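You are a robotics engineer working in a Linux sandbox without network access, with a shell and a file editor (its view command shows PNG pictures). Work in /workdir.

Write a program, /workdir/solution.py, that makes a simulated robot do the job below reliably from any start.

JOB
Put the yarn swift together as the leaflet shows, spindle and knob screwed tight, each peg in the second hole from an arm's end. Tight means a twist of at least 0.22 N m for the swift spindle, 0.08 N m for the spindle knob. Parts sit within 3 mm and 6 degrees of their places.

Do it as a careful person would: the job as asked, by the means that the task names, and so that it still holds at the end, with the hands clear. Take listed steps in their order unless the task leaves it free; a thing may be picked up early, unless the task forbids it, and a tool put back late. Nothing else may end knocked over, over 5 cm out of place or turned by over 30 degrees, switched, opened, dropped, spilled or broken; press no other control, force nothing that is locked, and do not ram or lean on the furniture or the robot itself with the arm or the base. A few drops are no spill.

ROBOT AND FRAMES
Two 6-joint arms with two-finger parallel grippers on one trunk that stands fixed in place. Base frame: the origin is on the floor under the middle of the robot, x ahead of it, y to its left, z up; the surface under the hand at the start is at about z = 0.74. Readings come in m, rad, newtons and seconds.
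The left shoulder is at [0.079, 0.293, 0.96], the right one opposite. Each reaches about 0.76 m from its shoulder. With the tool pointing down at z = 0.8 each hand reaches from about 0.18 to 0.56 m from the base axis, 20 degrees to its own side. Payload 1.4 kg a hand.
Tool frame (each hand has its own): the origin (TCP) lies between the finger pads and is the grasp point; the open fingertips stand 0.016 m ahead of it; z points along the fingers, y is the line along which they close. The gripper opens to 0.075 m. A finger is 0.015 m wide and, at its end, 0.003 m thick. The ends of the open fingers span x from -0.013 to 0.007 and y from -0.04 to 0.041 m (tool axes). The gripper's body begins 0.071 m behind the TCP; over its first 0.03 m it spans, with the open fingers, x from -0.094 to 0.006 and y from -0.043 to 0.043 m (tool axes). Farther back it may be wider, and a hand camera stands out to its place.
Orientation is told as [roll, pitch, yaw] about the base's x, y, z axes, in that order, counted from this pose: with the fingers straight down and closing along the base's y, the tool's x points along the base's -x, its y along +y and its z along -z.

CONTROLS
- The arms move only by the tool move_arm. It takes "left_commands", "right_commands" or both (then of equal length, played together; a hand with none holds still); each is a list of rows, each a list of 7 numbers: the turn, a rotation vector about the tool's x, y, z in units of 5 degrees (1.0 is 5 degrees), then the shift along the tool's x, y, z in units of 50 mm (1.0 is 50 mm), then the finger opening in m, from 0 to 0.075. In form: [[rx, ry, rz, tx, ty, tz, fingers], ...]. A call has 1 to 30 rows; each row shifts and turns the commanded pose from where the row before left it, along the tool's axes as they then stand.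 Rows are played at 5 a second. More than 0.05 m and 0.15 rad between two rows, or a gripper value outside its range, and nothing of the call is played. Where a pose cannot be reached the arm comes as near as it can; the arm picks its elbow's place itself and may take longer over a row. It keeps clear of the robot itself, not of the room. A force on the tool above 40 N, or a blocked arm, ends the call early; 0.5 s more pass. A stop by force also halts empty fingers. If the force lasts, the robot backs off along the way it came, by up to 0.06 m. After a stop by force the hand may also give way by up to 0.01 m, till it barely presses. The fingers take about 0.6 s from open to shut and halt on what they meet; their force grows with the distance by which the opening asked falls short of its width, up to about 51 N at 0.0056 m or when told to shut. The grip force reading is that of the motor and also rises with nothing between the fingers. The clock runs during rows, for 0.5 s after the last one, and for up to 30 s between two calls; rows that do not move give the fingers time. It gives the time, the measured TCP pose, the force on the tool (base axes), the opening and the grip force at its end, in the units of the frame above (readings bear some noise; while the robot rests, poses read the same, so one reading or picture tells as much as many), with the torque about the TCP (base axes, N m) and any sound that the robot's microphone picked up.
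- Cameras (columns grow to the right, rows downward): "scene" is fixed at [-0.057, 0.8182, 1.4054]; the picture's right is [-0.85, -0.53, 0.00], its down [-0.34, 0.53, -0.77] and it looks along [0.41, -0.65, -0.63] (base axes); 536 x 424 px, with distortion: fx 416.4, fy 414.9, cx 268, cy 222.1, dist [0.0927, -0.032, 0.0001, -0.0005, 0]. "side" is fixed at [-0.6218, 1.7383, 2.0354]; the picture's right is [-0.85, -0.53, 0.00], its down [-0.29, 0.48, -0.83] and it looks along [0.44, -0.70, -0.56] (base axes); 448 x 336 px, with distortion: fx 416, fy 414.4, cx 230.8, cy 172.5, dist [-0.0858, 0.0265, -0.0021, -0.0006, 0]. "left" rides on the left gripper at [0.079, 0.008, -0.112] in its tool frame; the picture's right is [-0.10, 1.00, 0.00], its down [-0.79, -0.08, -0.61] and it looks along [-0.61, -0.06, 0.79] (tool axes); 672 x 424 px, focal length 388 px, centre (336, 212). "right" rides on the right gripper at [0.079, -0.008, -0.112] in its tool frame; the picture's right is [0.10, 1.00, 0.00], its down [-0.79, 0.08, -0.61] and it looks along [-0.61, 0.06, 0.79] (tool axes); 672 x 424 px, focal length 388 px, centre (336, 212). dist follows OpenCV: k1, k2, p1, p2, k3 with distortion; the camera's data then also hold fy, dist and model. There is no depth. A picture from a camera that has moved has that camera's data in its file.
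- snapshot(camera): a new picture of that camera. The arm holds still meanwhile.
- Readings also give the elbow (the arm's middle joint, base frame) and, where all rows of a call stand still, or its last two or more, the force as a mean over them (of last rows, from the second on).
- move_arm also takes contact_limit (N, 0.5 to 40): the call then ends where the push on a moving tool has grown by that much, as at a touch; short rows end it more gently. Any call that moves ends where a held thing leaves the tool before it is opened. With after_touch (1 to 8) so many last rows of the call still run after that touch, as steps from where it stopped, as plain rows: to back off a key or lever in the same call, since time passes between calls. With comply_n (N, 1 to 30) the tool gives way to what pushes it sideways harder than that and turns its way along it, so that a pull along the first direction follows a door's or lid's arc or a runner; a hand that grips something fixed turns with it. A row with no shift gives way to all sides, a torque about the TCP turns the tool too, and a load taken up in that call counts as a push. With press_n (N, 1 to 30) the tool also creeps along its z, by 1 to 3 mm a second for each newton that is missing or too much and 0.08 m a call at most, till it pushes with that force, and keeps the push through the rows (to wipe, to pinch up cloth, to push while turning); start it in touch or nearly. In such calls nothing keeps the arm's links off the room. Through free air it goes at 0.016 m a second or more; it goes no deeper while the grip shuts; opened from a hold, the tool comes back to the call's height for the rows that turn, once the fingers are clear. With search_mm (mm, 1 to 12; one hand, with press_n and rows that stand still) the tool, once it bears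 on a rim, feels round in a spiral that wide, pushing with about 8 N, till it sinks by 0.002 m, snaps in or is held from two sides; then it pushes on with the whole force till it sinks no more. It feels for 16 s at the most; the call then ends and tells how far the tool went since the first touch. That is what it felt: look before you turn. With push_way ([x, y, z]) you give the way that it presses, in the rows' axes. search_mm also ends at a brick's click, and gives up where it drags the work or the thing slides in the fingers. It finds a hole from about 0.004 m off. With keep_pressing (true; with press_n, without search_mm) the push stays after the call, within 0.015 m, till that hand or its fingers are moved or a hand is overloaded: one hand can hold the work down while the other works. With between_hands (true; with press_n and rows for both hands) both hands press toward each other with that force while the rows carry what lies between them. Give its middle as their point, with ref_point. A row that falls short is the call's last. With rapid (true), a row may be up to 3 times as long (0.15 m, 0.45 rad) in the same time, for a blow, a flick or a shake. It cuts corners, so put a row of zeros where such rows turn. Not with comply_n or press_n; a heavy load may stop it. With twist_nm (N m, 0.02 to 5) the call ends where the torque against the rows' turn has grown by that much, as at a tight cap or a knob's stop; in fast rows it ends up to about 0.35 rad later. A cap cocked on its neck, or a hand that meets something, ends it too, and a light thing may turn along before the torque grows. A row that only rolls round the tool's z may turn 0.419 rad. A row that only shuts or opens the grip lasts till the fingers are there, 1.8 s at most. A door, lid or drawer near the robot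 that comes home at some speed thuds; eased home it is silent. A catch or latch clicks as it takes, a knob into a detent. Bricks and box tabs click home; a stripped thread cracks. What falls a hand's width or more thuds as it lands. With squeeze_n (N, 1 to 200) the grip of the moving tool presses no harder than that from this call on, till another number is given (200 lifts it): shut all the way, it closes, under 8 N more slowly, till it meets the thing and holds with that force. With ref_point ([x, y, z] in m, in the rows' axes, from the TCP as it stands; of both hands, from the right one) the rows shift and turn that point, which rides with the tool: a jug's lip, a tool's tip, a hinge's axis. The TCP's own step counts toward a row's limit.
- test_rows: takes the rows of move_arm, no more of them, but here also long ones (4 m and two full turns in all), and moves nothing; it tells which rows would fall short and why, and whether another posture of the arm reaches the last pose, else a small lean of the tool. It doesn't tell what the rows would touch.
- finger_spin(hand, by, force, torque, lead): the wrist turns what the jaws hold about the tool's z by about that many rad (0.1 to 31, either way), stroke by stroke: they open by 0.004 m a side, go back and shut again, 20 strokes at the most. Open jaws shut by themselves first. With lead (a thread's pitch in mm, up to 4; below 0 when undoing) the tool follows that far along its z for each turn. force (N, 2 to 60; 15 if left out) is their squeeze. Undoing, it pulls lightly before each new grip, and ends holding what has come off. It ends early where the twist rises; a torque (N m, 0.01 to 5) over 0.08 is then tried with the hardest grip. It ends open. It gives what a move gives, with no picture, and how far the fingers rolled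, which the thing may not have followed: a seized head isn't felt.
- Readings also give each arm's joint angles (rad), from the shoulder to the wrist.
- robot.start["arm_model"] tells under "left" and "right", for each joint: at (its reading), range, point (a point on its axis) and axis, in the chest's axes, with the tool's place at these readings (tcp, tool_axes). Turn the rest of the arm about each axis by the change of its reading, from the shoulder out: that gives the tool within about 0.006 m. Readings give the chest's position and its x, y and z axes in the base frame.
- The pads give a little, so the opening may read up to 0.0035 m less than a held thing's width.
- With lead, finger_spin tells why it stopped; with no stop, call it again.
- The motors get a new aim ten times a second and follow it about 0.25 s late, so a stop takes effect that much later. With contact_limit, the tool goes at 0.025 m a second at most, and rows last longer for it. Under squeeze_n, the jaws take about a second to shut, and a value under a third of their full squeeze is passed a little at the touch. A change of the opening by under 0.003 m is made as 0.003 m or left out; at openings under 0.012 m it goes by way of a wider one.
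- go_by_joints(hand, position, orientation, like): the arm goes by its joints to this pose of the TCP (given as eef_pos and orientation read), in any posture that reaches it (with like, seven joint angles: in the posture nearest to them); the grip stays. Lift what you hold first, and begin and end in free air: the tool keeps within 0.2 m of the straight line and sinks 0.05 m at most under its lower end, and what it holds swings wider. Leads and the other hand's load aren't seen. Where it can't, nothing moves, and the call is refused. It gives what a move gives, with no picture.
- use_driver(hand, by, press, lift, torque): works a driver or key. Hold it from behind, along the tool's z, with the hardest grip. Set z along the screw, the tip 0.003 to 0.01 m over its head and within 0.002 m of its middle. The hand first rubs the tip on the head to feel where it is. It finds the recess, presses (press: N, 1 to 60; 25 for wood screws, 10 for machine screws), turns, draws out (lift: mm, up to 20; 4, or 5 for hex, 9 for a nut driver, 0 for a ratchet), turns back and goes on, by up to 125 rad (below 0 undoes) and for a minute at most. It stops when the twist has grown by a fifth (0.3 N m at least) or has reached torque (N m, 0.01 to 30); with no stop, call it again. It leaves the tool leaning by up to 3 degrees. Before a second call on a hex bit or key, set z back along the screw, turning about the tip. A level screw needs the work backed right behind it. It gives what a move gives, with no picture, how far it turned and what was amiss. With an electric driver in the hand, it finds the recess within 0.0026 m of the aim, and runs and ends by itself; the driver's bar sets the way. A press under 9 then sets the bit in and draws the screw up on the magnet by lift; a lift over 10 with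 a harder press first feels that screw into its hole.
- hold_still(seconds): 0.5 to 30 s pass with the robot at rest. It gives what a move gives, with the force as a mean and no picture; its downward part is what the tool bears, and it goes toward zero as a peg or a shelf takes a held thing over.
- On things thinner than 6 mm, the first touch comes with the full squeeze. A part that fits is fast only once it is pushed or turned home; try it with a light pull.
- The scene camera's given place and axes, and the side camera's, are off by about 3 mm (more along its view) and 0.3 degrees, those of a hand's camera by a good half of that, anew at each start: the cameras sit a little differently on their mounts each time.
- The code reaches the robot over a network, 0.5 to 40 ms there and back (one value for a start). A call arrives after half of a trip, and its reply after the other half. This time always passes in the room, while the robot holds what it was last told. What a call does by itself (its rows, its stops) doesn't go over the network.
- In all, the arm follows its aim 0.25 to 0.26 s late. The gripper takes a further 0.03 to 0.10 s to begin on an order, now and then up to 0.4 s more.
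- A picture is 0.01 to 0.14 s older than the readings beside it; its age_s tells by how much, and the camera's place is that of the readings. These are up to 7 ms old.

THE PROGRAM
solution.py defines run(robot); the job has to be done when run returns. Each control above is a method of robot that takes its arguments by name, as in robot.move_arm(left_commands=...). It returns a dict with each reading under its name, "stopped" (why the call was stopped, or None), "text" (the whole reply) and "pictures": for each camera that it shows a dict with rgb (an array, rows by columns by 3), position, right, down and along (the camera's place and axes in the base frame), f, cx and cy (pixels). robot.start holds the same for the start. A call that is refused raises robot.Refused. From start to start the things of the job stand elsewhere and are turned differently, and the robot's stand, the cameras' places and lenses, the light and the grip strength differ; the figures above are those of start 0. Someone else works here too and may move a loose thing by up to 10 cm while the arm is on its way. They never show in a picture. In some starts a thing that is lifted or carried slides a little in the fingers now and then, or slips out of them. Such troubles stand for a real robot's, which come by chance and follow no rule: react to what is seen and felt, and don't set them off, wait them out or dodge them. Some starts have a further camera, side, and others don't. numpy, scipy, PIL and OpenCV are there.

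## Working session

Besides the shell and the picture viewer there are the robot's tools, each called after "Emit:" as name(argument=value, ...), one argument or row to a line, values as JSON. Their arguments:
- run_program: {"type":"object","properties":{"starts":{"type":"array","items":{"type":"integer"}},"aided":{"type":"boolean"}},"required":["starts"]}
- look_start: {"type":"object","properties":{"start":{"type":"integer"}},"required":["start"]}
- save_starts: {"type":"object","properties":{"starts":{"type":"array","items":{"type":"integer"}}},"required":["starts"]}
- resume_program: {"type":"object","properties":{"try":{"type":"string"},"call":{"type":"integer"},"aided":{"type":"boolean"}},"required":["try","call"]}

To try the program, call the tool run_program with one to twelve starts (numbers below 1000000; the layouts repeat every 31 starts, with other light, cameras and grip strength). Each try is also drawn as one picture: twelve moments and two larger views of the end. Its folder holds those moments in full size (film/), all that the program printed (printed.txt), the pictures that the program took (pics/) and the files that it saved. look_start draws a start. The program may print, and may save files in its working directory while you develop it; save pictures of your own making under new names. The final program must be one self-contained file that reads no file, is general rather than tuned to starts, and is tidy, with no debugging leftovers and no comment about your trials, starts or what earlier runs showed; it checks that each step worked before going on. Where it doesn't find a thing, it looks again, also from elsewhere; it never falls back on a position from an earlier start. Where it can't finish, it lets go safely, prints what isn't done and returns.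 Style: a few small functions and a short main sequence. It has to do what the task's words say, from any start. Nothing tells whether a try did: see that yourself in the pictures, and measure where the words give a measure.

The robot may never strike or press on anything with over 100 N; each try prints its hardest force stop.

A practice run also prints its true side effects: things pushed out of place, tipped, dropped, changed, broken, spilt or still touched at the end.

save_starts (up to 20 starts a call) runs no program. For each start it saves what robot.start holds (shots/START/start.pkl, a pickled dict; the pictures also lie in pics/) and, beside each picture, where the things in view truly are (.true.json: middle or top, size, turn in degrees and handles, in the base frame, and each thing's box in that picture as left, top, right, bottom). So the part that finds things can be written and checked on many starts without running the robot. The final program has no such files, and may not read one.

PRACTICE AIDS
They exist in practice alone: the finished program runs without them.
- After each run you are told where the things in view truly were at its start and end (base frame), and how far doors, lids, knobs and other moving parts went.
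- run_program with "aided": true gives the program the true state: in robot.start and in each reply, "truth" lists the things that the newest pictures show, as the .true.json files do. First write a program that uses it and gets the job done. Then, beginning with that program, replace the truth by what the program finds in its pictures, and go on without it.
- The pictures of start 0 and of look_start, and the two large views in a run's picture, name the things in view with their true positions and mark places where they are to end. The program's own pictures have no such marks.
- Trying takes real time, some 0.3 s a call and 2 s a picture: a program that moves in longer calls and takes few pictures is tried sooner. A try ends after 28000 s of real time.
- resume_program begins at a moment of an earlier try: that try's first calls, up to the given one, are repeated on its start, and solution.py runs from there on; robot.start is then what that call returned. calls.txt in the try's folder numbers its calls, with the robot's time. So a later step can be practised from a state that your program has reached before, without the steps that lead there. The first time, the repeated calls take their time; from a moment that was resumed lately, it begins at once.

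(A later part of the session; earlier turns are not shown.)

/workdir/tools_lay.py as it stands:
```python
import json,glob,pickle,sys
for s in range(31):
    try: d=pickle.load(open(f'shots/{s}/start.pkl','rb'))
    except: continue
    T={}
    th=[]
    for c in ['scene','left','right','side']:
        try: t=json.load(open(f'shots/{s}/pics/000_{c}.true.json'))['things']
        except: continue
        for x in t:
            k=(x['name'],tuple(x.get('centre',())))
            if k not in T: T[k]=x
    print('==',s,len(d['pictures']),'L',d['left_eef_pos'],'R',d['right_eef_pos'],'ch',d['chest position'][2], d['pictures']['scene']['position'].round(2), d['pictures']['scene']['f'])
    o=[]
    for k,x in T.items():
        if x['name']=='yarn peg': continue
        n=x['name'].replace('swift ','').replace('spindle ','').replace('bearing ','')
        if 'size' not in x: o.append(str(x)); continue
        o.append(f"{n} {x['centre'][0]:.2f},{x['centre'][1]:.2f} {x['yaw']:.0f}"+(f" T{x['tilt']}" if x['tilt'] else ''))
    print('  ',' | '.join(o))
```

```bash
cd /workdir && cat solution.py; cat /tmp/reg.py; cat /tmp/err.py; python3 tools_lay.py | head -80
```

```text
import numpy as np, json, pickle
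from scipy.spatial.transform import Rotation as Rot
R0=np.diag([-1.,1,-1])
def Rof(rpy): return Rot.from_euler('xyz',rpy).as_matrix()@R0
def rpy_of(R): return Rot.from_matrix(R@R0).as_euler('xyz')
class H:
    def __init__(s,robot,side):
        s.r=robot; s.side=side; s.last=robot.start
        s.p,s.R=s.meas(); s.g=robot.start[side+'_opening']
    def meas(s):
        return np.array(s.last[s.side+'_eef_pos']),Rof(s.last[s.side+'_orientation'])
    def go(s,p,R=None,g=None,step=0.04,ang=0.14,extra=0,**kw):
        R=s.R if R is None else R; p=np.array(p,float); g=s.g if g is None else g
        rv=Rot.from_matrix(s.R.T@R).as_rotvec()
        n=int(max(1,np.ceil(np.linalg.norm(p-s.p)/step),np.ceil(np.linalg.norm(rv)/ang)))
        rows=[]
        for i in range(n):
            Ri=s.R@Rot.from_rotvec(rv*i/n).as_matrix()
            rows.append(list(np.degrees(rv/n)/5)+list(Ri.T@(p-s.p)/n/0.05)+[g])
        rows+= [[0]*6+[g]]*extra
        for i in range(0,len(rows),30):
            s.last=s.r.move_arm(**{s.side+'_commands':[[float(v) for v in r] for r in rows[i:i+30]]},**kw)
        s.p,s.R,s.g=p,R,g
        pm,Rm=s.meas()
        print(s.side,'t',s.last['time_s'],'cmd',p.round(4),'err mm',((pm-p)*1000).round(1),'deg',np.degrees(Rot.from_matrix(Rm@R.T).as_rotvec()).round(2),'F',s.last[s.side+'_contact_force'],s.last['stopped'],list(s.last.get('pictures',{})))
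        return s.last
BASE={'left':np.array([0.06,0.3,0.96]),'right':np.array([0.06,-0.3,0.96])}
SIGN={'left':1,'right':-1}
LIM=np.array([[-2.583,3.019],[-1.536,2.059],[0.035,3.054],[-1.536,1.536],[0.035,3.107],[-2.059,2.059]])
L1,L2,L3,L4,OFF,BEND=0.264,0.2523,0.0739,0.1664,0.044,0.2403
def fk(side,q):
    s=SIGN[side]; a=-s*q[0]; u=np.array([np.cos(a),np.sin(a),0]); n=np.array([-u[1],u[0],0]); z=np.array([0,0,1.])
    d=lambda t:u*np.sin(t)+z*np.cos(t)
    S=BASE[side]+0.02*u; E=S+L1*d(q[1]); J=E+L2*d(q[1]+q[2]-BEND); t=q[1]+q[2]+q[3]; W=J+L3*d(t)
    f=d(t-np.pi/2)
    R=np.column_stack([-f,n,d(t)])
    R=Rot.from_rotvec(f*s*(q[4]-np.pi/2)).as_matrix()@R
    R=R@Rot.from_rotvec([0,0,-s*q[5]]).as_matrix()
    return W+R@[OFF,0,L4],R,(S,E,J,W)
def ik(side,p,R):
    s=SIGN[side]; W=p-R@[OFF,0,L4]; v=W-BASE[side]; a=np.arctan2(v[1],v[0])
    u=np.array([np.cos(a),np.sin(a),0]); n=np.array([-u[1],u[0],0]); tz=R[:,2]
    t=np.arctan2(tz@u,tz[2])%(2*np.pi)
    q5=np.pi/2+s*np.arcsin(np.clip(tz@n,-1,1))
    f=u*np.sin(t-np.pi/2)+np.array([0,0,np.cos(t-np.pi/2)])
    q6=-s*np.arctan2(f@R[:,1],-f@R[:,0])
    r=v@u-0.02-L3*np.sin(t); h=v[2]-L3*np.cos(t)
    c=(r*r+h*h-L1*L1-L2*L2)/(2*L1*L2)
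    if abs(c)>1: return None
    e=np.arccos(c); q2=np.arctan2(r,h)-np.arctan2(L2*np.sin(e),L1+L2*c); q3=e+BEND
    return np.array([-s*a,q2,q3,t-q2-q3,q5,q6])
def margin(side,p,R):
    q=ik(side,np.array(p,float),R)
    if q is None: return -1
    return min((q-LIM[:,0]).min(),(LIM[:,1]-q).min(),q[2]-BEND-0.1)
def run(robot):
    T=robot.start['truth']
    hands={'left':H(robot,'left'),'right':H(robot,'right')}
    log=[]
    def shot(h,tag):
        o=robot.snapshot(camera=h.side); pic=o['pictures'][h.side]
        log.append(dict(tag=tag,side=h.side,pic=pic,truth=o['truth'],read={k:v for k,v in h.last.items() if k.startswith(h.side)},cmd=(h.p.copy(),h.R.copy())))
    def visit(h,p,rpy,tag,g=None):
        R=Rof(rpy); p=np.array(p,float)
        if margin(h.side,p,R)<0.05: print('skip',tag); return False
        q0=ik(h.side,h.p,h.R); q1=ik(h.side,p,R)
        for f in (0.33,0.66,1):
            pp,RR,_=fk(h.side,q0+(q1-q0)*f); pp[2]=max(pp[2],min(p[2],h.p[2]))
            if f==1 or np.abs(q1-q0).max()>0.8: h.go(pp,RR,g)
        shot(h,tag); return True
    pos={}
    for t in T: pos.setdefault(t['name'],[]).append(np.array(t['centre']))
    L,Rr=hands['left'],hands['right']
    rng=np.random.default_rng(1)
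    Rr.go([0.25,-0.5,0.97])
    for k in range(22):
        while True:
            p=[rng.uniform(.28,.5),rng.uniform(0.1,.45),rng.uniform(.88,.95)]; rpy=[rng.uniform(-.2,.2),rng.uniform(-.3,.5),rng.uniform(-1.5,1.5)]
            if margin('left',np.array(p),Rof(rpy))>0.1: break
        visit(L,p,rpy,'rand')
    for n,dz in [('lower swift foot',.05),('bearing ring',.03),('upper swift foot',.05)]:
        c=pos[n][0]
        for yaw in (0,1.2):
            visit(L,[c[0],c[1],0.88],[0,0,yaw],n); visit(L,c+[0,0,dz],[0,0,yaw],n); L.go([c[0],c[1],0.88])
    c=max(pos['swift arm'],key=lambda c:c[1])
    visit(L,[c[0]+.03,c[1],0.9],[0,0.5,0],'arm')
    visit(L,[c[0]+.03,c[1]+.1,0.82],[0,0.4,0],'arm')
    visit(L,[c[0]+.03,c[1],0.82],[0,0.4,0],'arm')
    visit(L,[0.35,0.4,0.9],[0,0,0],'fing',0.075)
    for g in (0.05,0.03,0.015,0.0):
        L.go(L.p,g=g,extra=4); shot(L,'fing')
    L.go([0.3,0.5,0.95],g=0.075)
    for k in range(16):
        while True:
            p=[rng.uniform(.28,.5),rng.uniform(-.25,0.05),rng.uniform(.91,.97)]; rpy=[rng.uniform(-.2,.2),rng.uniform(-.3,.5),rng.uniform(-1,1.8)]
            if margin('right',np.array(p),Rof(rpy))>0.1: break
        visit(Rr,p,rpy,'rand')
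    c=pos['swift spindle'][0]
    if c[2]<0.77:
        visit(Rr,[c[0]-.05,c[1]-.03,0.92],[0,-.5,.6],'sp')
        visit(Rr,[c[0]-.01,c[1]-.01,0.82],[0,-.6,.6],'sp')
        visit(Rr,[c[0]-.05,c[1]-.03,0.92],[0,-.5,.6],'sp')
    c=pos['peg block'][0]
    visit(Rr,[c[0],c[1],0.93],[0,-.3,0.1],'pegs')
    visit(Rr,[c[0],c[1],0.89],[0,-.5,0.1],'pegs')
    visit(Rr,[c[0],c[1]+.04,0.89],[0,-.7,0.3],'pegs')
    pickle.dump(dict(log=log,truth=T,start={k:v for k,v in robot.start.items()}),open('data.pkl','wb'))
out=pickle.load(open(sys.argv[1],'rb'))
def jac(sg,q):
    T=forward(sg,q)[0]; return np.column_stack([gap(T,forward(sg,q+1e-5*e)[0])/1e-5 for e in np.eye(6)])
def feats(sg,T,cmd,which):
    q=inverse(sg,T); J=jac(sg,q); R=T[:3,:3]; cols=[];sd=[]
    cols.append(J); sd+=[.03]*5+[.07]
    if 'b' in which:
        r=T[:3,3]-shoulder(sg); cols.append(np.column_stack([np.r_[e,0,0,0] for e in np.eye(3)]+[np.r_[np.cross(e,r),e] for e in np.eye(3)[:2]])); sd+=[.005]*3+[.01]*2
    if 't' in which:
        cols.append(np.vstack([R,np.zeros((3,3))])); sd+=[.005]*3
    if 'r' in which:
        cols.append(np.vstack([np.zeros((3,2)),R[:,:2]])); sd+=[.005]*2
    if 's' in which:
        cols.append(J[:,1:5]*J[2,1:5]); sd+=[.03]*4
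    if 'g' in which:
        cols.append(J*(q-[0,.5,1.6,1.1,1.57,0])); sd+=[.01]*6
    if 'h' in which:
        cols.append(J*np.tanh((inverse(sg,pose(*cmd))-q)/.002)); sd+=[.003]*6
    return np.hstack(cols),np.array(sd)
for side,sg in (('left',1),('right',-1)):
    O=[o for o in out if o['side']==side]
    for which in ['','b','t','s','bt','bts','btsr','btsg','btsh']:
        A=[feats(sg,o['read'],o['cmd'],which) for o in O]; sd=A[0][1]; y=[gap(o['read'],o['true']) for o in O]
        W=[np.linalg.inv(o['cov']+np.diag(np.square([.0007]*3+[.002]*3))) for o in O]
        H=np.diag(1/sd**2)+sum(a[0].T@w@a[0] for a,w in zip(A,W)); b=sum(a[0].T@w@yy for a,w,yy in zip(A,W,y))
        res=np.array([yy-a[0]@np.linalg.solve(H-a[0].T@w@a[0],b-a[0].T@w@yy) for a,w,yy in zip(A,W,y)])
        print(side,which,'LOO mm',(res[:,:3].std(0)*1000).round(2),'deg',np.degrees(res[:,3:].std(0)).round(2), (np.linalg.solve(H,b)*1000).round(1) if which in('bts','btsh','s') else '')
D=pickle.load(open(sys.argv[1],'rb')); L=D['log']
MT={}
for side,sg in (('left',1),('right',-1)):
    w=View(D['start']['pictures'][side]); w.T=inv(Tof(D['start'],side))@w.T
    fit(w,[Body([Thing('f',finger_outline(sg),pose())],[1e-6]*6)],[],np.diag(1/np.square([.002]*3+[.002]*3)),w.T[:3,3].copy(),reaches=(24,20,14,10,6,4,3,3)); MT[side]=w.T
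things=truth_things(D['truth']); T0=[t.T.copy() for t in things]
VT={}
for rnd in range(3):
    acc=[[] for t in things]; out=[]
    for i,l in enumerate(L):
        for t,T in zip(things,T0): t.T=T.copy()
        v=View(l['pic']); s=l['side']; T=Tof(l['read'],s); M=MT[s]; v.T=T@M
        v.hand=Thing('hand',gripper(l['read'][s+'_opening']),T.copy())
        if i in VT: v.T=VT[i]
        else: v.coarse(things,45,0.125)
        v.hand.T=v.T@inv(M)
        bodies=[Body([t],[.0005,.0005,.0001,.0005,.0005,.005] if rnd<2 else [.0002,.0002,.0001,.0005,.0005,.001]) for t in things]
        st,cov=fit(v,bodies,things,np.diag(1/np.square([.02]*3+[.1]*3)),v.hand.T[:3,3],reaches=(12,10,8,6,4,3,3) if rnd==0 else (8,6,4,3))
        VT[i]=v.T
        for k,t in enumerate(things):
            if v.agreement(t,things)[1]>60: acc[k].append(st[k+1])
        ag=[v.agreement(t,things) for t in things]; n=sum(a[1] for a in ag); q=sum(a[0]*a[1] for a in ag)/max(n,1)
        out.append(dict(side=s,read=T,true=v.T@inv(M),cov=cov[:6,:6],q=q,cam=v.T,things=[t.T for t in things],cmd=l['cmd'],M=M))
    for k in range(len(things)):
        if acc[k]: m=np.mean(acc[k],0)*1.5; T0[k]=moved(T0[k],m[:3]*[1,1,0],m[3:]*[0,0,1])
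pickle.dump(out,open(sys.argv[2],'wb'))
for i,o in enumerate(out):
    sg=1 if o['side']=='left' else -1; q=inverse(sg,o['read']); dq=inverse(sg,o['true'])-q; g=gap(o['read'],o['true']); R=o['read'][:3,:3]
    print(i,o['side'][0],q.round(2),'dq',np.degrees(dq).round(1),'tool',(R.T@g[:3]*1000).round(1),np.degrees(R.T@g[3:]).round(1),'%.2f'%o['q'],np.degrees(np.sqrt(np.diag(o['cov'])[3:5])).max().round(1))
== 0 4 L [0.351, 0.1799, 0.9636] R [0.3173, -0.1022, 0.9631] ch 0.9603 [-0.06  0.82  1.41] 416.4
   lower foot 0.46,0.13 -178 | upper foot 0.40,0.41 114 | ring 0.36,0.22 70 | arm 0.22,0.36 88 | arm 0.24,-0.13 -103 T180 | spindle 0.43,-0.01 -92 | knob 0.52,0.01 -37 | peg block 0.40,-0.06 -92 | leaflet 0.73,0.13 -90
== 1 4 L [0.2928, 0.4126, 0.9608] R [0.2688, -0.5798, 0.9641] ch 0.9603 [0.07 0.53 1.71] 365.5
   lower foot 0.40,0.07 -93 | upper foot 0.51,0.31 -74 | ring 0.40,-0.18 141 | arm 0.29,0.28 104 | arm 0.28,-0.19 -83 T180 | spindle 0.56,0.04 18 T90 | knob 0.59,-0.04 -170 | {'name': 'red t-shirt', 'centre': [0.445, -0.77, 0.742], 'corners': [[0.227, -0.637, 0.742], [0.254, -0.937, 0.743], [0.566, -0.99, 0.743], [0.525, -0.531, 0.743]], 'top_z': 0.748, 'own_corners': [[0.227, -0.637, 0.742], [0.254, -0.937, 0.743], [0.566, -0.99, 0.743], [0.525, -0.531, 0.743]], 'lies_open': 1.0, 'neck': [0.624, -0.754, 0.742], 'box': [320, 41, 432, 121]}
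== 2 4 L [0.2721, 0.4503, 0.9895] R [0.3475, -0.181, 0.9625] ch 0.96 [0.51 0.75 1.71] 403.3
   lower foot 0.40,0.17 2 | upper foot 0.46,0.40 44 | ring 0.65,-0.18 -158 | arm 0.22,0.42 -97 | arm 0.22,-0.08 -94 T180 | spindle 0.55,0.08 163 T90 | knob 0.44,0.09 -119 | peg block 0.42,-0.13 -120
== 3 4 L [0.2796, 0.4365, 0.9987] R [0.3692, -0.2476, 0.9623] ch 0.9602 [0.58 0.88 1.51] 428.4
   lower foot 0.46,0.13 0 | upper foot 0.49,0.30 -151 | ring 0.47,-0.02 69 | arm 0.29,0.38 -85 | arm 0.27,-0.06 -91 T180 | spindle 0.61,0.05 131 T90 | knob 0.57,-0.05 -144 | peg block 0.47,-0.20 -101
== 4 4 L [0.3123, 0.1198, 0.9631] R [0.2435, -0.4827, 0.9614] ch 0.9601 [ 0.2  -0.59  1.69] 585.5
   lower foot 0.53,0.17 28 | upper foot 0.52,0.36 -4 | ring 0.66,-0.15 -104 | arm 0.28,0.31 -85 | arm 0.32,-0.14 -82 T180 | spindle 0.55,-0.07 166 T90 | knob 0.50,0.01 29 | {'name': 'red t-shirt', 'centre': [0.445, -0.72, 0.742], 'corners': [[0.227, -0.587, 0.742], [0.254, -0.887, 0.743], [0.566, -0.94, 0.743], [0.525, -0.481, 0.743]], 'top_z': 0.748, 'own_corners': [[0.227, -0.587, 0.742], [0.254, -0.887, 0.743], [0.566, -0.94, 0.743], [0.525, -0.481, 0.743]], 'lies_open': 1.0, 'neck': [0.624, -0.704, 0.742]} | peg block 0.49,-0.18 -87
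== 5 4 L [0.2908, 0.2662, 0.9633] R [0.3001, -0.3974, 0.9604] ch 0.96 [ 0.11 -0.49  1.73] 393.2
   lower foot 0.52,0.37 -69 | upper foot 0.40,0.48 -94 | ring 0.31,0.18 -167 | arm 0.24,0.50 71 | arm 0.24,0.03 -94 T180 | spindle 0.45,0.04 -176 T2 | knob 0.43,0.10 49 | {'name': 'red t-shirt', 'centre': [0.395, -0.569, 0.742], 'corners': [[0.178, -0.437, 0.742], [0.204, -0.737, 0.743], [0.516, -0.79, 0.743], [0.476, -0.331, 0.743]], 'top_z': 0.748, 'own_corners': [[0.178, -0.437, 0.742], [0.204, -0.737, 0.743], [0.516, -0.79, 0.743], [0.476, -0.331, 0.743]], 'lies_open': 1.0, 'neck': [0.574, -0.554, 0.742], 'box': [306, 376, 489, 448]} | peg block 0.41,-0.05 -72 | leaflet 0.71,0.28 -90
== 6 4 L [0.3034, 0.1413, 0.9635] R [0.2641, -0.4608, 0.9624] ch 0.9601 [-0.07 -0.7   1.96] 585.5
   lower foot 0.51,0.17 -1 | upper foot 0.50,0.45 135 | ring 0.24,0.28 -24 | arm 0.33,0.33 -88 | arm 0.27,-0.12 -89 T180 | spindle 0.49,-0.08 -12 T90 | knob 0.54,-0.03 13 | {'name': 'red t-shirt', 'centre': [0.445, -0.719, 0.742], 'corners': [[0.228, -0.587, 0.742], [0.254, -0.887, 0.743], [0.566, -0.94, 0.743], [0.526, -0.481, 0.743]], 'top_z': 0.748, 'own_corners': [[0.228, -0.587, 0.742], [0.254, -0.887, 0.743], [0.566, -0.94, 0.743], [0.526, -0.481, 0.743]], 'lies_open': 1.0, 'neck': [0.625, -0.704, 0.742], 'box': [404, 359, 558, 450]} | peg block 0.52,-0.20 -63
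== 7 4 L [0.322, 0.0858, 0.9624] R [0.2272, -0.5012, 0.9623] ch 0.96 [ 0.65 -0.78  1.46] 579.5
   lower foot 0.39,0.08 -5 | upper foot 0.47,0.33 145 | ring 0.35,-0.05 -10 | arm 0.24,0.34 -82 | arm 0.25,-0.18 -98 T180 | spindle 0.50,-0.08 -15 T90 | knob 0.56,-0.01 -7 | {'name': 'red t-shirt', 'centre': [0.395, -0.77, 0.742], 'corners': [[0.177, -0.637, 0.742], [0.204, -0.937, 0.743], [0.516, -0.99, 0.743], [0.475, -0.531, 0.743]], 'top_z': 0.748, 'own_corners': [[0.177, -0.637, 0.742], [0.204, -0.937, 0.743], [0.516, -0.99, 0.743], [0.475, -0.531, 0.743]], 'lies_open': 1.0, 'neck': [0.574, -0.754, 0.742]} | peg block 0.46,-0.23 -65 | leaflet 0.72,0.02 -88
== 8 4 L [0.287, 0.1704, 0.9999] R [0.2699, -0.4514, 1.0114] ch 0.96 [ 0.57 -0.61  1.62] 560.8
   lower foot 0.51,0.23 -94 | upper foot 0.34,0.40 -83 | ring 0.35,0.22 173 | arm 0.20,0.20 88 | arm 0.31,-0.05 -102 T180 | spindle 0.52,-0.12 -87 | knob 0.45,-0.04 -26 | {'name': 'red t-shirt', 'centre': [0.395, -0.719, 0.742], 'corners': [[0.178, -0.587, 0.742], [0.204, -0.887, 0.743], [0.516, -0.94, 0.743], [0.476, -0.481, 0.743]], 'top_z': 0.748, 'own_corners': [[0.178, -0.587, 0.742], [0.204, -0.887, 0.743], [0.516, -0.94, 0.743], [0.476, -0.481, 0.743]], 'lies_open': 1.0, 'neck': [0.575, -0.704, 0.742]} | peg block 0.50,-0.18 -87
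== 9 4 L [0.3282, 0.2172, 0.9618] R [0.2878, -0.4248, 0.9806] ch 0.9599 [ 0.5  -0.69  1.57] 585.5
   lower foot 0.39,0.27 0 | upper foot 0.45,0.55 -105 | ring 0.34,-0.11 -61 | arm 0.26,0.52 70 | arm 0.26,0.01 -87 T180 | spindle 0.47,0.13 28 T90 | knob 0.51,0.21 6 | {'name': 'red t-shirt', 'centre': [0.395, -0.57, 0.742], 'corners': [[0.177, -0.437, 0.742], [0.204, -0.737, 0.743], [0.516, -0.79, 0.743], [0.475, -0.331, 0.743]], 'top_z': 0.748, 'own_corners': [[0.177, -0.437, 0.742], [0.204, -0.737, 0.743], [0.516, -0.79, 0.743], [0.475, -0.331, 0.743]], 'lies_open': 1.0, 'neck': [0.574, -0.554, 0.742]} | peg block 0.49,-0.02 -80 | leaflet 0.70,0.32 -94
== 10 4 L [0.3106, 0.1245, 0.9623] R [0.2426, -0.4839, 1.0165] ch 0.9601 [ 0.01 -0.52  1.72] 446.2
   lower foot 0.41,0.13 -2 | upper foot 0.48,0.34 -148 | ring 0.22,0.02 -139 | arm 0.26,0.40 82 | arm 0.33,-0.17 -100 T180 | spindle 0.55,0.02 57 T90 | knob 0.47,-0.01 -151 | {'name': 'red t-shirt', 'centre': [0.395, -0.72, 0.742], 'corners': [[0.177, -0.587, 0.742], [0.204, -0.887, 0.743], [0.516, -0.94, 0.743], [0.475, -0.481, 0.743]], 'top_z': 0.748, 'own_corners': [[0.177, -0.587, 0.742], [0.204, -0.887, 0.743], [0.516, -0.94, 0.743], [0.475, -0.481, 0.743]], 'lies_open': 1.0, 'neck': [0.574, -0.704, 0.742], 'box': [410, 361, 560, 451]} | peg block 0.47,-0.17 -82 | leaflet 0.73,0.13 -90
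== 11 4 L [0.3171, 0.1012, 0.9628] R [0.3501, -0.2313, 0.9626] ch 0.9601 [0.39 1.1  1.78] 535.4
   lower foot 0.41,0.13 0 | upper foot 0.42,0.41 -93 | ring 0.43,-0.29 88 | arm 0.28,0.37 -89 | arm 0.27,-0.16 -101 T180 | spindle 0.60,-0.06 -51 T90 | knob 0.50,0.04 -106 | peg block 0.50,-0.14 -103 | leaflet 0.73,0.13 -90
== 12 4 L [0.2646, 0.4573, 1.002] R [0.2601, -0.4677, 0.9613] ch 0.9599 [0.58 0.9  1.52] 445.4
   lower foot 0.41,0.13 0 | upper foot 0.40,0.43 -93 | ring 0.46,0.21 -78 | arm 0.23,0.40 -82 | arm 0.31,-0.15 -101 T180 | spindle 0.54,0.08 -95 T108 | knob 0.47,-0.01 -78 | {'name': 'red t-shirt', 'centre': [0.395, -0.719, 0.742], 'corners': [[0.178, -0.587, 0.742], [0.204, -0.887, 0.743], [0.516, -0.94, 0.743], [0.476, -0.481, 0.743]], 'top_z': 0.748, 'own_corners': [[0.178, -0.587, 0.742], [0.204, -0.887, 0.743], [0.516, -0.94, 0.743], [0.476, -0.481, 0.743]], 'lies_open': 1.0, 'neck': [0.575, -0.704, 0.742], 'box': [109, 63, 232, 125]}
== 13 4 L [0.3481, 0.1861, 0.9623] R [0.271, -0.4538, 0.9605] ch 0.9599 [-0.25 -0.98  2.24] 585.5
   lower foot 0.43,0.23 -4 | upper foot 0.43,0.41 57 | ring 0.27,-0.15 158 | arm 0.23,0.47 -97 | arm 0.35,-0.02 -96 T180 | spindle 0.56,0.12 -120 T90 | knob 0.44,0.09 44 | {'name': 'red t-shirt', 'centre': [0.395, -0.619, 0.742], 'corners': [[0.178, -0.487, 0.742], [0.204, -0.787, 0.743], [0.516, -0.84, 0.743], [0.476, -0.381, 0.743]], 'top_z': 0.748, 'own_corners': [[0.178, -0.487, 0.742], [0.204, -0.787, 0.743], [0.516, -0.84, 0.743], [0.476, -0.381, 0.743]], 'lies_open': 1.0, 'neck': [0.574, -0.604, 0.742], 'box': [310, 323, 502, 448]} | peg block 0.52,-0.08 -86 | leaflet 0.71,0.20 -89
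== 14 4 L [0.3156, 0.1113, 0.9648] R [0.3041, -0.1375, 0.9989] ch 0.96 [0.17 0.7  1.54] 440.2
   lower foot 0.49,0.23 96 | upper foot 0.37,0.25 -90 | ring 0.57,-0.10 -175 | arm 0.30,0.25 -92 | arm 0.22,-0.07 -90 T180 | spindle 0.53,-0.12 -61 T90 | knob 0.45,-0.01 46 | peg block 0.41,-0.19 -114 | leaflet 0.72,0.07 -88
== 15 4 L [0.3528, 0.2919, 0.9619] R [0.2939, -0.4124, 0.9863] ch 0.96 [-0.02 -0.45  1.69] 454.5
   lower foot 0.47,0.30 7 | upper foot 0.47,0.55 91 | ring 0.42,0.15 109 | arm 0.32,0.54 115 | arm 0.33,0.04 -92 T180 | spindle 0.52,0.02 -97 | knob 0.58,0.15 23 | {'name': 'red t-shirt', 'centre': [0.445, -0.57, 0.742], 'corners': [[0.227, -0.437, 0.742], [0.254, -0.737, 0.743], [0.566, -0.79, 0.743], [0.525, -0.331, 0.743]], 'top_z': 0.748, 'own_corners': [[0.227, -0.437, 0.742], [0.254, -0.737, 0.743], [0.566, -0.79, 0.743], [0.525, -0.331, 0.743]], 'lies_open': 1.0, 'neck': [0.624, -0.554, 0.742], 'box': [387, 350, 559, 450]} | peg block 0.49,-0.03 -97 | leaflet 0.77,0.36 -92
== 16 4 L [0.3055, 0.137, 0.9633] R [0.2564, -0.4738, 0.9629] ch 0.96 [0.27 0.85 1.44] 388.4
   lower foot 0.56,0.10 -13 | upper foot 0.56,0.33 -180 | ring 0.33,0.22 -84 | arm 0.39,0.33 -89 | arm 0.34,-0.13 -91 T180 | spindle 0.58,-0.08 5 T90 | knob 0.56,-0.01 -33 | {'name': 'red t-shirt', 'centre': [0.495, -0.72, 0.742], 'corners': [[0.277, -0.587, 0.742], [0.304, -0.887, 0.743], [0.616, -0.94, 0.743], [0.575, -0.481, 0.743]], 'top_z': 0.748, 'own_corners': [[0.277, -0.587, 0.742], [0.304, -0.887, 0.743], [0.616, -0.94, 0.743], [0.575, -0.481, 0.743]], 'lies_open': 1.0, 'neck': [0.674, -0.704, 0.742], 'box': [282, 91, 381, 132]} | peg block 0.48,-0.18 -79
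== 17 4 L [0.3215, 0.286, 0.963] R [0.2965, -0.4068, 0.96] ch 0.9599 [ 0.12 -0.47  1.75] 421.7
   lower foot 0.33,0.23 -1 | upper foot 0.48,0.51 179 | ring 0.57,0.32 154 | arm 0.23,0.50 -99 | arm 0.24,-0.02 -76 T180 | spindle 0.47,0.01 -117 | knob 0.55,0.14 -9 | {'name': 'red t-shirt', 'centre': [0.395, -0.619, 0.742], 'corners': [[0.178, -0.487, 0.742], [0.204, -0.787, 0.743], [0.516, -0.84, 0.743], [0.476, -0.381, 0.743]], 'top_z': 0.748, 'own_corners': [[0.178, -0.487, 0.742], [0.204, -0.787, 0.743], [0.516, -0.84, 0.743], [0.476, -0.381, 0.743]], 'lies_open': 1.0, 'neck': [0.574, -0.604, 0.742], 'box': [345, 381, 491, 449]} | peg block 0.41,-0.03 -117 | leaflet 0.73,0.23 -90
== 18 4 L [0.3064, 0.1315, 0.9626] R [0.3368, -0.2049, 0.9622] ch 0.96 [-0.14  0.88  1.4 ] 433.3
   lower foot 0.36,0.18 -2 | upper foot 0.42,0.40 -57 | ring 0.49,-0.16 56 | arm 0.23,0.45 -102 | arm 0.27,-0.10 -81 T180 | spindle 0.48,-0.03 153 T90 | knob 0.47,0.08 -2 | peg block 0.39,-0.14 -92 | leaflet 0.72,0.11 -86
== 19 4 L [0.3448, 0.1937, 0.9623] R [0.262, -0.4616, 0.9611] ch 0.96 [ 0.72 -0.74  1.42] 499.8
   lower foot 0.50,0.13 -4 | upper foot 0.50,0.34 -101 | ring 0.29,0.14 -146 | arm 0.29,0.38 -82 | arm 0.29,-0.12 -78 T180 | spindle 0.61,0.02 34 T90 | knob 0.51,0.04 -15 | {'name': 'red t-shirt', 'centre': [0.445, -0.719, 0.742], 'corners': [[0.228, -0.587, 0.742], [0.254, -0.887, 0.743], [0.566, -0.94, 0.743], [0.526, -0.481, 0.743]], 'top_z': 0.748, 'own_corners': [[0.228, -0.587, 0.742], [0.254, -0.887, 0.743], [0.566, -0.94, 0.743], [0.526, -0.481, 0.743]], 'lies_open': 1.0, 'neck': [0.625, -0.704, 0.742]} | peg block 0.58,-0.12 -79
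== 20 4 L [0.3211, 0.0922, 0.9627] R [0.2565, -0.4692, 0.9952] ch 0.96 [ 0.47 -0.75  1.57] 573.9
   lower foot 0.41,0.14 1 | upper foot 0.40,0.37 -119 | ring 0.52,0.05 65 | arm 0.20,0.33 -89 | arm 0.27,-0.14 -96 T180 | spindle 0.54,-0.07 -95 T107 | knob 0.37,0.07 -165 | peg block 0.41,-0.15 -78 | {'name': 'red t-shirt', 'centre': [0.395, -0.72, 0.742], 'corners': [[0.177, -0.587, 0.742], [0.204, -0.887, 0.743], [0.516, -0.94, 0.743], [0.475, -0.481, 0.743]], 'top_z': 0.748, 'own_corners': [[0.177, -0.587, 0.742], [0.204, -0.887, 0.743], [0.516, -0.94, 0.743], [0.475, -0.481, 0.743]], 'lies_open': 1.0, 'neck': [0.574, -0.704, 0.742]} | leaflet 0.70,0.09 -87
== 21 4 L [0.3232, 0.0869, 0.9627] R [0.2502, -0.4754, 1.0038] ch 0.9601 [0.66 0.86 1.45] 464.3
   lower foot 0.37,0.10 2 | upper foot 0.36,0.34 -96 | ring 0.50,0.27 -18 | arm 0.26,0.37 90 | arm 0.29,-0.16 -73 T180 | spindle 0.54,-0.12 103 T90 | knob 0.47,-0.01 -146 | peg block 0.46,-0.22 -93 | leaflet 0.72,0.16 -89 | {'name': 'red t-shirt', 'centre': [0.395, -0.77, 0.742], 'corners': [[0.177, -0.637, 0.742], [0.204, -0.937, 0.743], [0.516, -0.99, 0.743], [0.475, -0.531, 0.743]], 'top_z': 0.748, 'own_corners': [[0.177, -0.637, 0.742], [0.204, -0.937, 0.743], [0.516, -0.99, 0.743], [0.475, -0.531, 0.743]], 'lies_open': 1.0, 'neck': [0.574, -0.754, 0.742], 'box': [92, 84, 220, 143]}
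== 22 4 L [0.3263, 0.2215, 0.9618] R [0.2982, -0.4006, 0.9592] ch 0.96 [ 0.09 -0.53  1.66] 420.0
   lower foot 0.49,0.27 -1 | upper foot 0.51,0.51 144 | ring 0.23,0.17 -32 | arm 0.30,0.53 -94 | arm 0.33,0.03 -81 T180 | spindle 0.54,0.16 152 T90 | knob 0.48,0.19 -76 | {'name': 'red t-shirt', 'centre': [0.445, -0.569, 0.742], 'corners': [[0.228, -0.437, 0.742], [0.254, -0.737, 0.743], [0.566, -0.79, 0.743], [0.526, -0.331, 0.743]], 'top_z': 0.748, 'own_corners': [[0.228, -0.437, 0.742], [0.254, -0.737, 0.743], [0.566, -0.79, 0.743], [0.526, -0.331, 0.743]], 'lies_open': 1.0, 'neck': [0.624, -0.554, 0.742], 'box': [347, 363, 544, 451]} | peg block 0.48,0.01 -76
== 23 4 L [0.3176, 0.2301, 1.0048] R [0.2933, -0.4093, 0.9588] ch 0.9599 [0.52 0.98 1.61] 431.8
   lower foot 0.41,0.29 0 | upper foot 0.45,0.52 115 | ring 0.55,0.13 121 | arm 0.27,0.54 106 | arm 0.30,0.02 -85 T180 | spindle 0.46,0.14 142 T90 | knob 0.40,0.14 -122 | {'name': 'red t-shirt', 'centre': [0.395, -0.569, 0.742], 'corners': [[0.178, -0.437, 0.742], [0.204, -0.737, 0.743], [0.516, -0.79, 0.743], [0.476, -0.331, 0.743]], 'top_z': 0.748, 'own_corners': [[0.178, -0.437, 0.742], [0.204, -0.737, 0.743], [0.516, -0.79, 0.743], [0.476, -0.331, 0.743]], 'lies_open': 1.0, 'neck': [0.574, -0.554, 0.742], 'box': [144, 47, 241, 112]} | peg block 0.47,-0.04 -56 | leaflet 0.72,0.22 -92
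== 24 4 L [0.3265, 0.2244, 0.9627] R [0.2869, -0.4222, 0.9612] ch 0.96 [-0.05  0.73  1.61] 419.7
   lower foot 0.56,0.29 -167 | upper foot 0.57,0.56 -84 | ring 0.54,0.20 -166 | arm 0.32,0.41 -103 | arm 0.37,-0.06 -84 T180 | spindle 0.64,0.16 -44 T90 | knob 0.56,0.14 171 | {'name': 'red t-shirt', 'centre': [0.495, -0.619, 0.742], 'corners': [[0.278, -0.487, 0.742], [0.304, -0.787, 0.743], [0.616, -0.84, 0.743], [0.576, -0.381, 0.743]], 'top_z': 0.748, 'own_corners': [[0.278, -0.487, 0.742], [0.304, -0.787, 0.743], [0.616, -0.84, 0.743], [0.576, -0.381, 0.743]], 'lies_open': 1.0, 'neck': [0.674, -0.604, 0.742], 'box': [358, 61, 486, 140]} | peg block 0.49,-0.06 -81
== 25 4 L [0.2851, 0.4256, 0.9605] R [0.2335, -0.4982, 0.9637] ch 0.9601 [ 0.57 -0.62  1.64] 526.6
   lower foot 0.20,0.01 -83 | upper foot 0.52,0.37 76 | ring 0.40,0.15 -106 | arm 0.29,0.33 -87 | arm 0.33,-0.14 -88 T180 | spindle 0.65,-0.25 64 T90 | knob 0.46,0.04 56 | {'name': 'red t-shirt', 'centre': [0.395, -0.77, 0.742], 'corners': [[0.177, -0.637, 0.742], [0.204, -0.937, 0.743], [0.516, -0.99, 0.743], [0.475, -0.531, 0.743]], 'top_z': 0.748, 'own_corners': [[0.177, -0.637, 0.742], [0.204, -0.937, 0.743], [0.516, -0.99, 0.743], [0.475, -0.531, 0.743]], 'lies_open': 1.0, 'neck': [0.574, -0.754, 0.742]} | peg block 0.52,-0.21 -121
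== 26 4 L [0.299, 0.2567, 1.0132] R [0.3071, -0.3813, 0.96] ch 0.9599 [-0.16 -0.44  1.6 ] 585.5
   lower foot 0.46,0.28 24 | upper foot 0.41,0.61 -120 | ring 0.42,0.43 80 | arm 0.24,0.55 -79 | arm 0.25,0.02 -87 T180 | spindle 0.44,0.15 164 T90 | knob 0.53,0.11 81 | {'name': 'red t-shirt', 'centre': [0.395, -0.569, 0.742], 'corners': [[0.178, -0.437, 0.742], [0.204, -0.737, 0.743], [0.516, -0.79, 0.743], [0.476, -0.331, 0.743]], 'top_z': 0.748, 'own_corners': [[0.178, -0.437, 0.742], [0.204, -0.737, 0.743], [0.516, -0.79, 0.743], [0.476, -0.331, 0.743]], 'lies_open': 1.0, 'neck': [0.574, -0.554, 0.742], 'box': [535, 426, 546, 449]} | peg block 0.40,0.04 -75
== 27 4 L [0.3055, 0.1329, 0.9635] R [0.2659, -0.4555, 1.0051] ch 0.96 [ 0.1  -0.52  1.7 ] 418.0
   lower foot 0.42,0.19 174 | upper foot 0.58,0.36 48 | ring 0.29,0.08 -165 | arm 0.37,0.46 -72 | arm 0.37,-0.07 -96 T180 | spindle 0.55,-0.04 179 T90 | knob 0.51,0.08 112 | peg block 0.48,-0.15 -92 | {'name': 'red t-shirt', 'centre': [0.495, -0.669, 0.742], 'corners': [[0.278, -0.537, 0.742], [0.304, -0.837, 0.743], [0.616, -0.89, 0.743], [0.576, -0.431, 0.743]], 'top_z': 0.748, 'own_corners': [[0.278, -0.537, 0.742], [0.304, -0.837, 0.743], [0.616, -0.89, 0.743], [0.576, -0.431, 0.743]], 'lies_open': 1.0, 'neck': [0.675, -0.654, 0.742], 'box': [373, 371, 561, 452]}
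== 28 4 L [0.3158, 0.2392, 0.9635] R [0.2855, -0.4323, 0.9612] ch 0.96 [ 0.07 -0.5   1.67] 432.8
   lower foot 0.30,0.29 -87 | upper foot 0.53,0.37 -130 | ring 0.55,0.20 65 | arm 0.37,0.40 -91 | arm 0.35,-0.12 -76 T180 | spindle 0.60,-0.07 88 T90 | knob 0.60,0.07 174 | {'name': 'red t-shirt', 'centre': [0.495, -0.719, 0.742], 'corners': [[0.278, -0.587, 0.742], [0.304, -0.887, 0.743], [0.616, -0.94, 0.743], [0.576, -0.481, 0.743]], 'top_z': 0.748, 'own_corners': [[0.278, -0.587, 0.742], [0.304, -0.887, 0.743], [0.616, -0.94, 0.743], [0.576, -0.481, 0.743]], 'lies_open': 1.0, 'neck': [0.675, -0.704, 0.742], 'box': [468, 373, 560, 451]} | peg block 0.48,-0.08 -86
== 29 4 L [0.3033, 0.1422, 1.0084] R [0.2618, -0.4665, 0.9624] ch 0.9601 [ 0.18 -0.48  1.75] 536.8
   lower foot 0.41,0.19 92 | upper foot 0.60,0.35 -96 | ring 0.49,0.01 -28 | arm 0.32,0.38 -97 | arm 0.32,-0.12 -94 T180 | spindle 0.59,-0.00 -18 T90 | knob 0.56,0.15 57 | {'name': 'red t-shirt', 'centre': [0.445, -0.72, 0.742], 'corners': [[0.227, -0.587, 0.742], [0.254, -0.887, 0.743], [0.566, -0.94, 0.743], [0.525, -0.481, 0.743]], 'top_z': 0.748, 'own_corners': [[0.227, -0.587, 0.742], [0.254, -0.887, 0.743], [0.566, -0.94, 0.743], [0.525, -0.481, 0.743]], 'lies_open': 1.0, 'neck': [0.624, -0.704, 0.742]} | peg block 0.51,-0.19 -76
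== 30 4 L [0.3389, 0.2023, 0.9619] R [0.291, -0.4168, 0.9591] ch 0.9599 [ 0.62 -0.56  1.69] 538.3
   lower foot 0.47,0.23 4 | upper foot 0.48,0.44 -85 | ring 0.56,0.48 19 | arm 0.37,0.49 -84 | arm 0.30,-0.02 -96 T180 | spindle 0.64,0.11 -16 T90 | knob 0.51,0.09 174 | {'name': 'red t-shirt', 'centre': [0.495, -0.62, 0.742], 'corners': [[0.277, -0.487, 0.742], [0.304, -0.787, 0.743], [0.616, -0.84, 0.743], [0.575, -0.381, 0.743]], 'top_z': 0.748, 'own_corners': [[0.277, -0.487, 0.742], [0.304, -0.787, 0.743], [0.616, -0.84, 0.743], [0.575, -0.381, 0.743]], 'lies_open': 1.0, 'neck': [0.674, -0.604, 0.742]} | peg block 0.53,-0.10 -115
```

Emit:
look_start(
  start=17,
)

```text
time_s: 0.0
left_eef_pos: [0.3215, 0.286, 0.963]
left_orientation: [-0.003, 0.0, 0.0]
left_contact_force: [-0.8, 1.0, 0.6]
left_ft_torque: [0.0, 0.03, 0.02]
left_opening: 0.075
left_gripper_force: 0.2
left_joint angles: [0.044, 0.129, 0.0, 1.754, 1.257, 1.567, 0.044]
left_elbow: [0.1141, 0.298, 1.2219]
right_eef_pos: [0.2965, -0.4068, 0.96]
right_orientation: [-0.014, 0.0, -0.004]
right_contact_force: [0.1, -0.5, 0.6]
right_ft_torque: [-0.01, 0.0, 0.0]
right_opening: 0.075
right_gripper_force: 0.1
right_joint angles: [-0.358, 0.106, 0.0, 1.792, 1.239, 1.583, -0.353]
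right_elbow: [0.105, -0.317, 1.2231]
chest position: [0.0, 0.0, 0.9599]
chest axes: [[1.0, 0.0004, 0.0], [-0.0004, 1.0, 0.0], [0.0, 0.0, 1.0]]
pictures: runs/006_start17/pics/000_scene.png, runs/006_start17/pics/000_right.png, runs/006_start17/pics/000_left.png, runs/006_start17/pics/000_side.png
```

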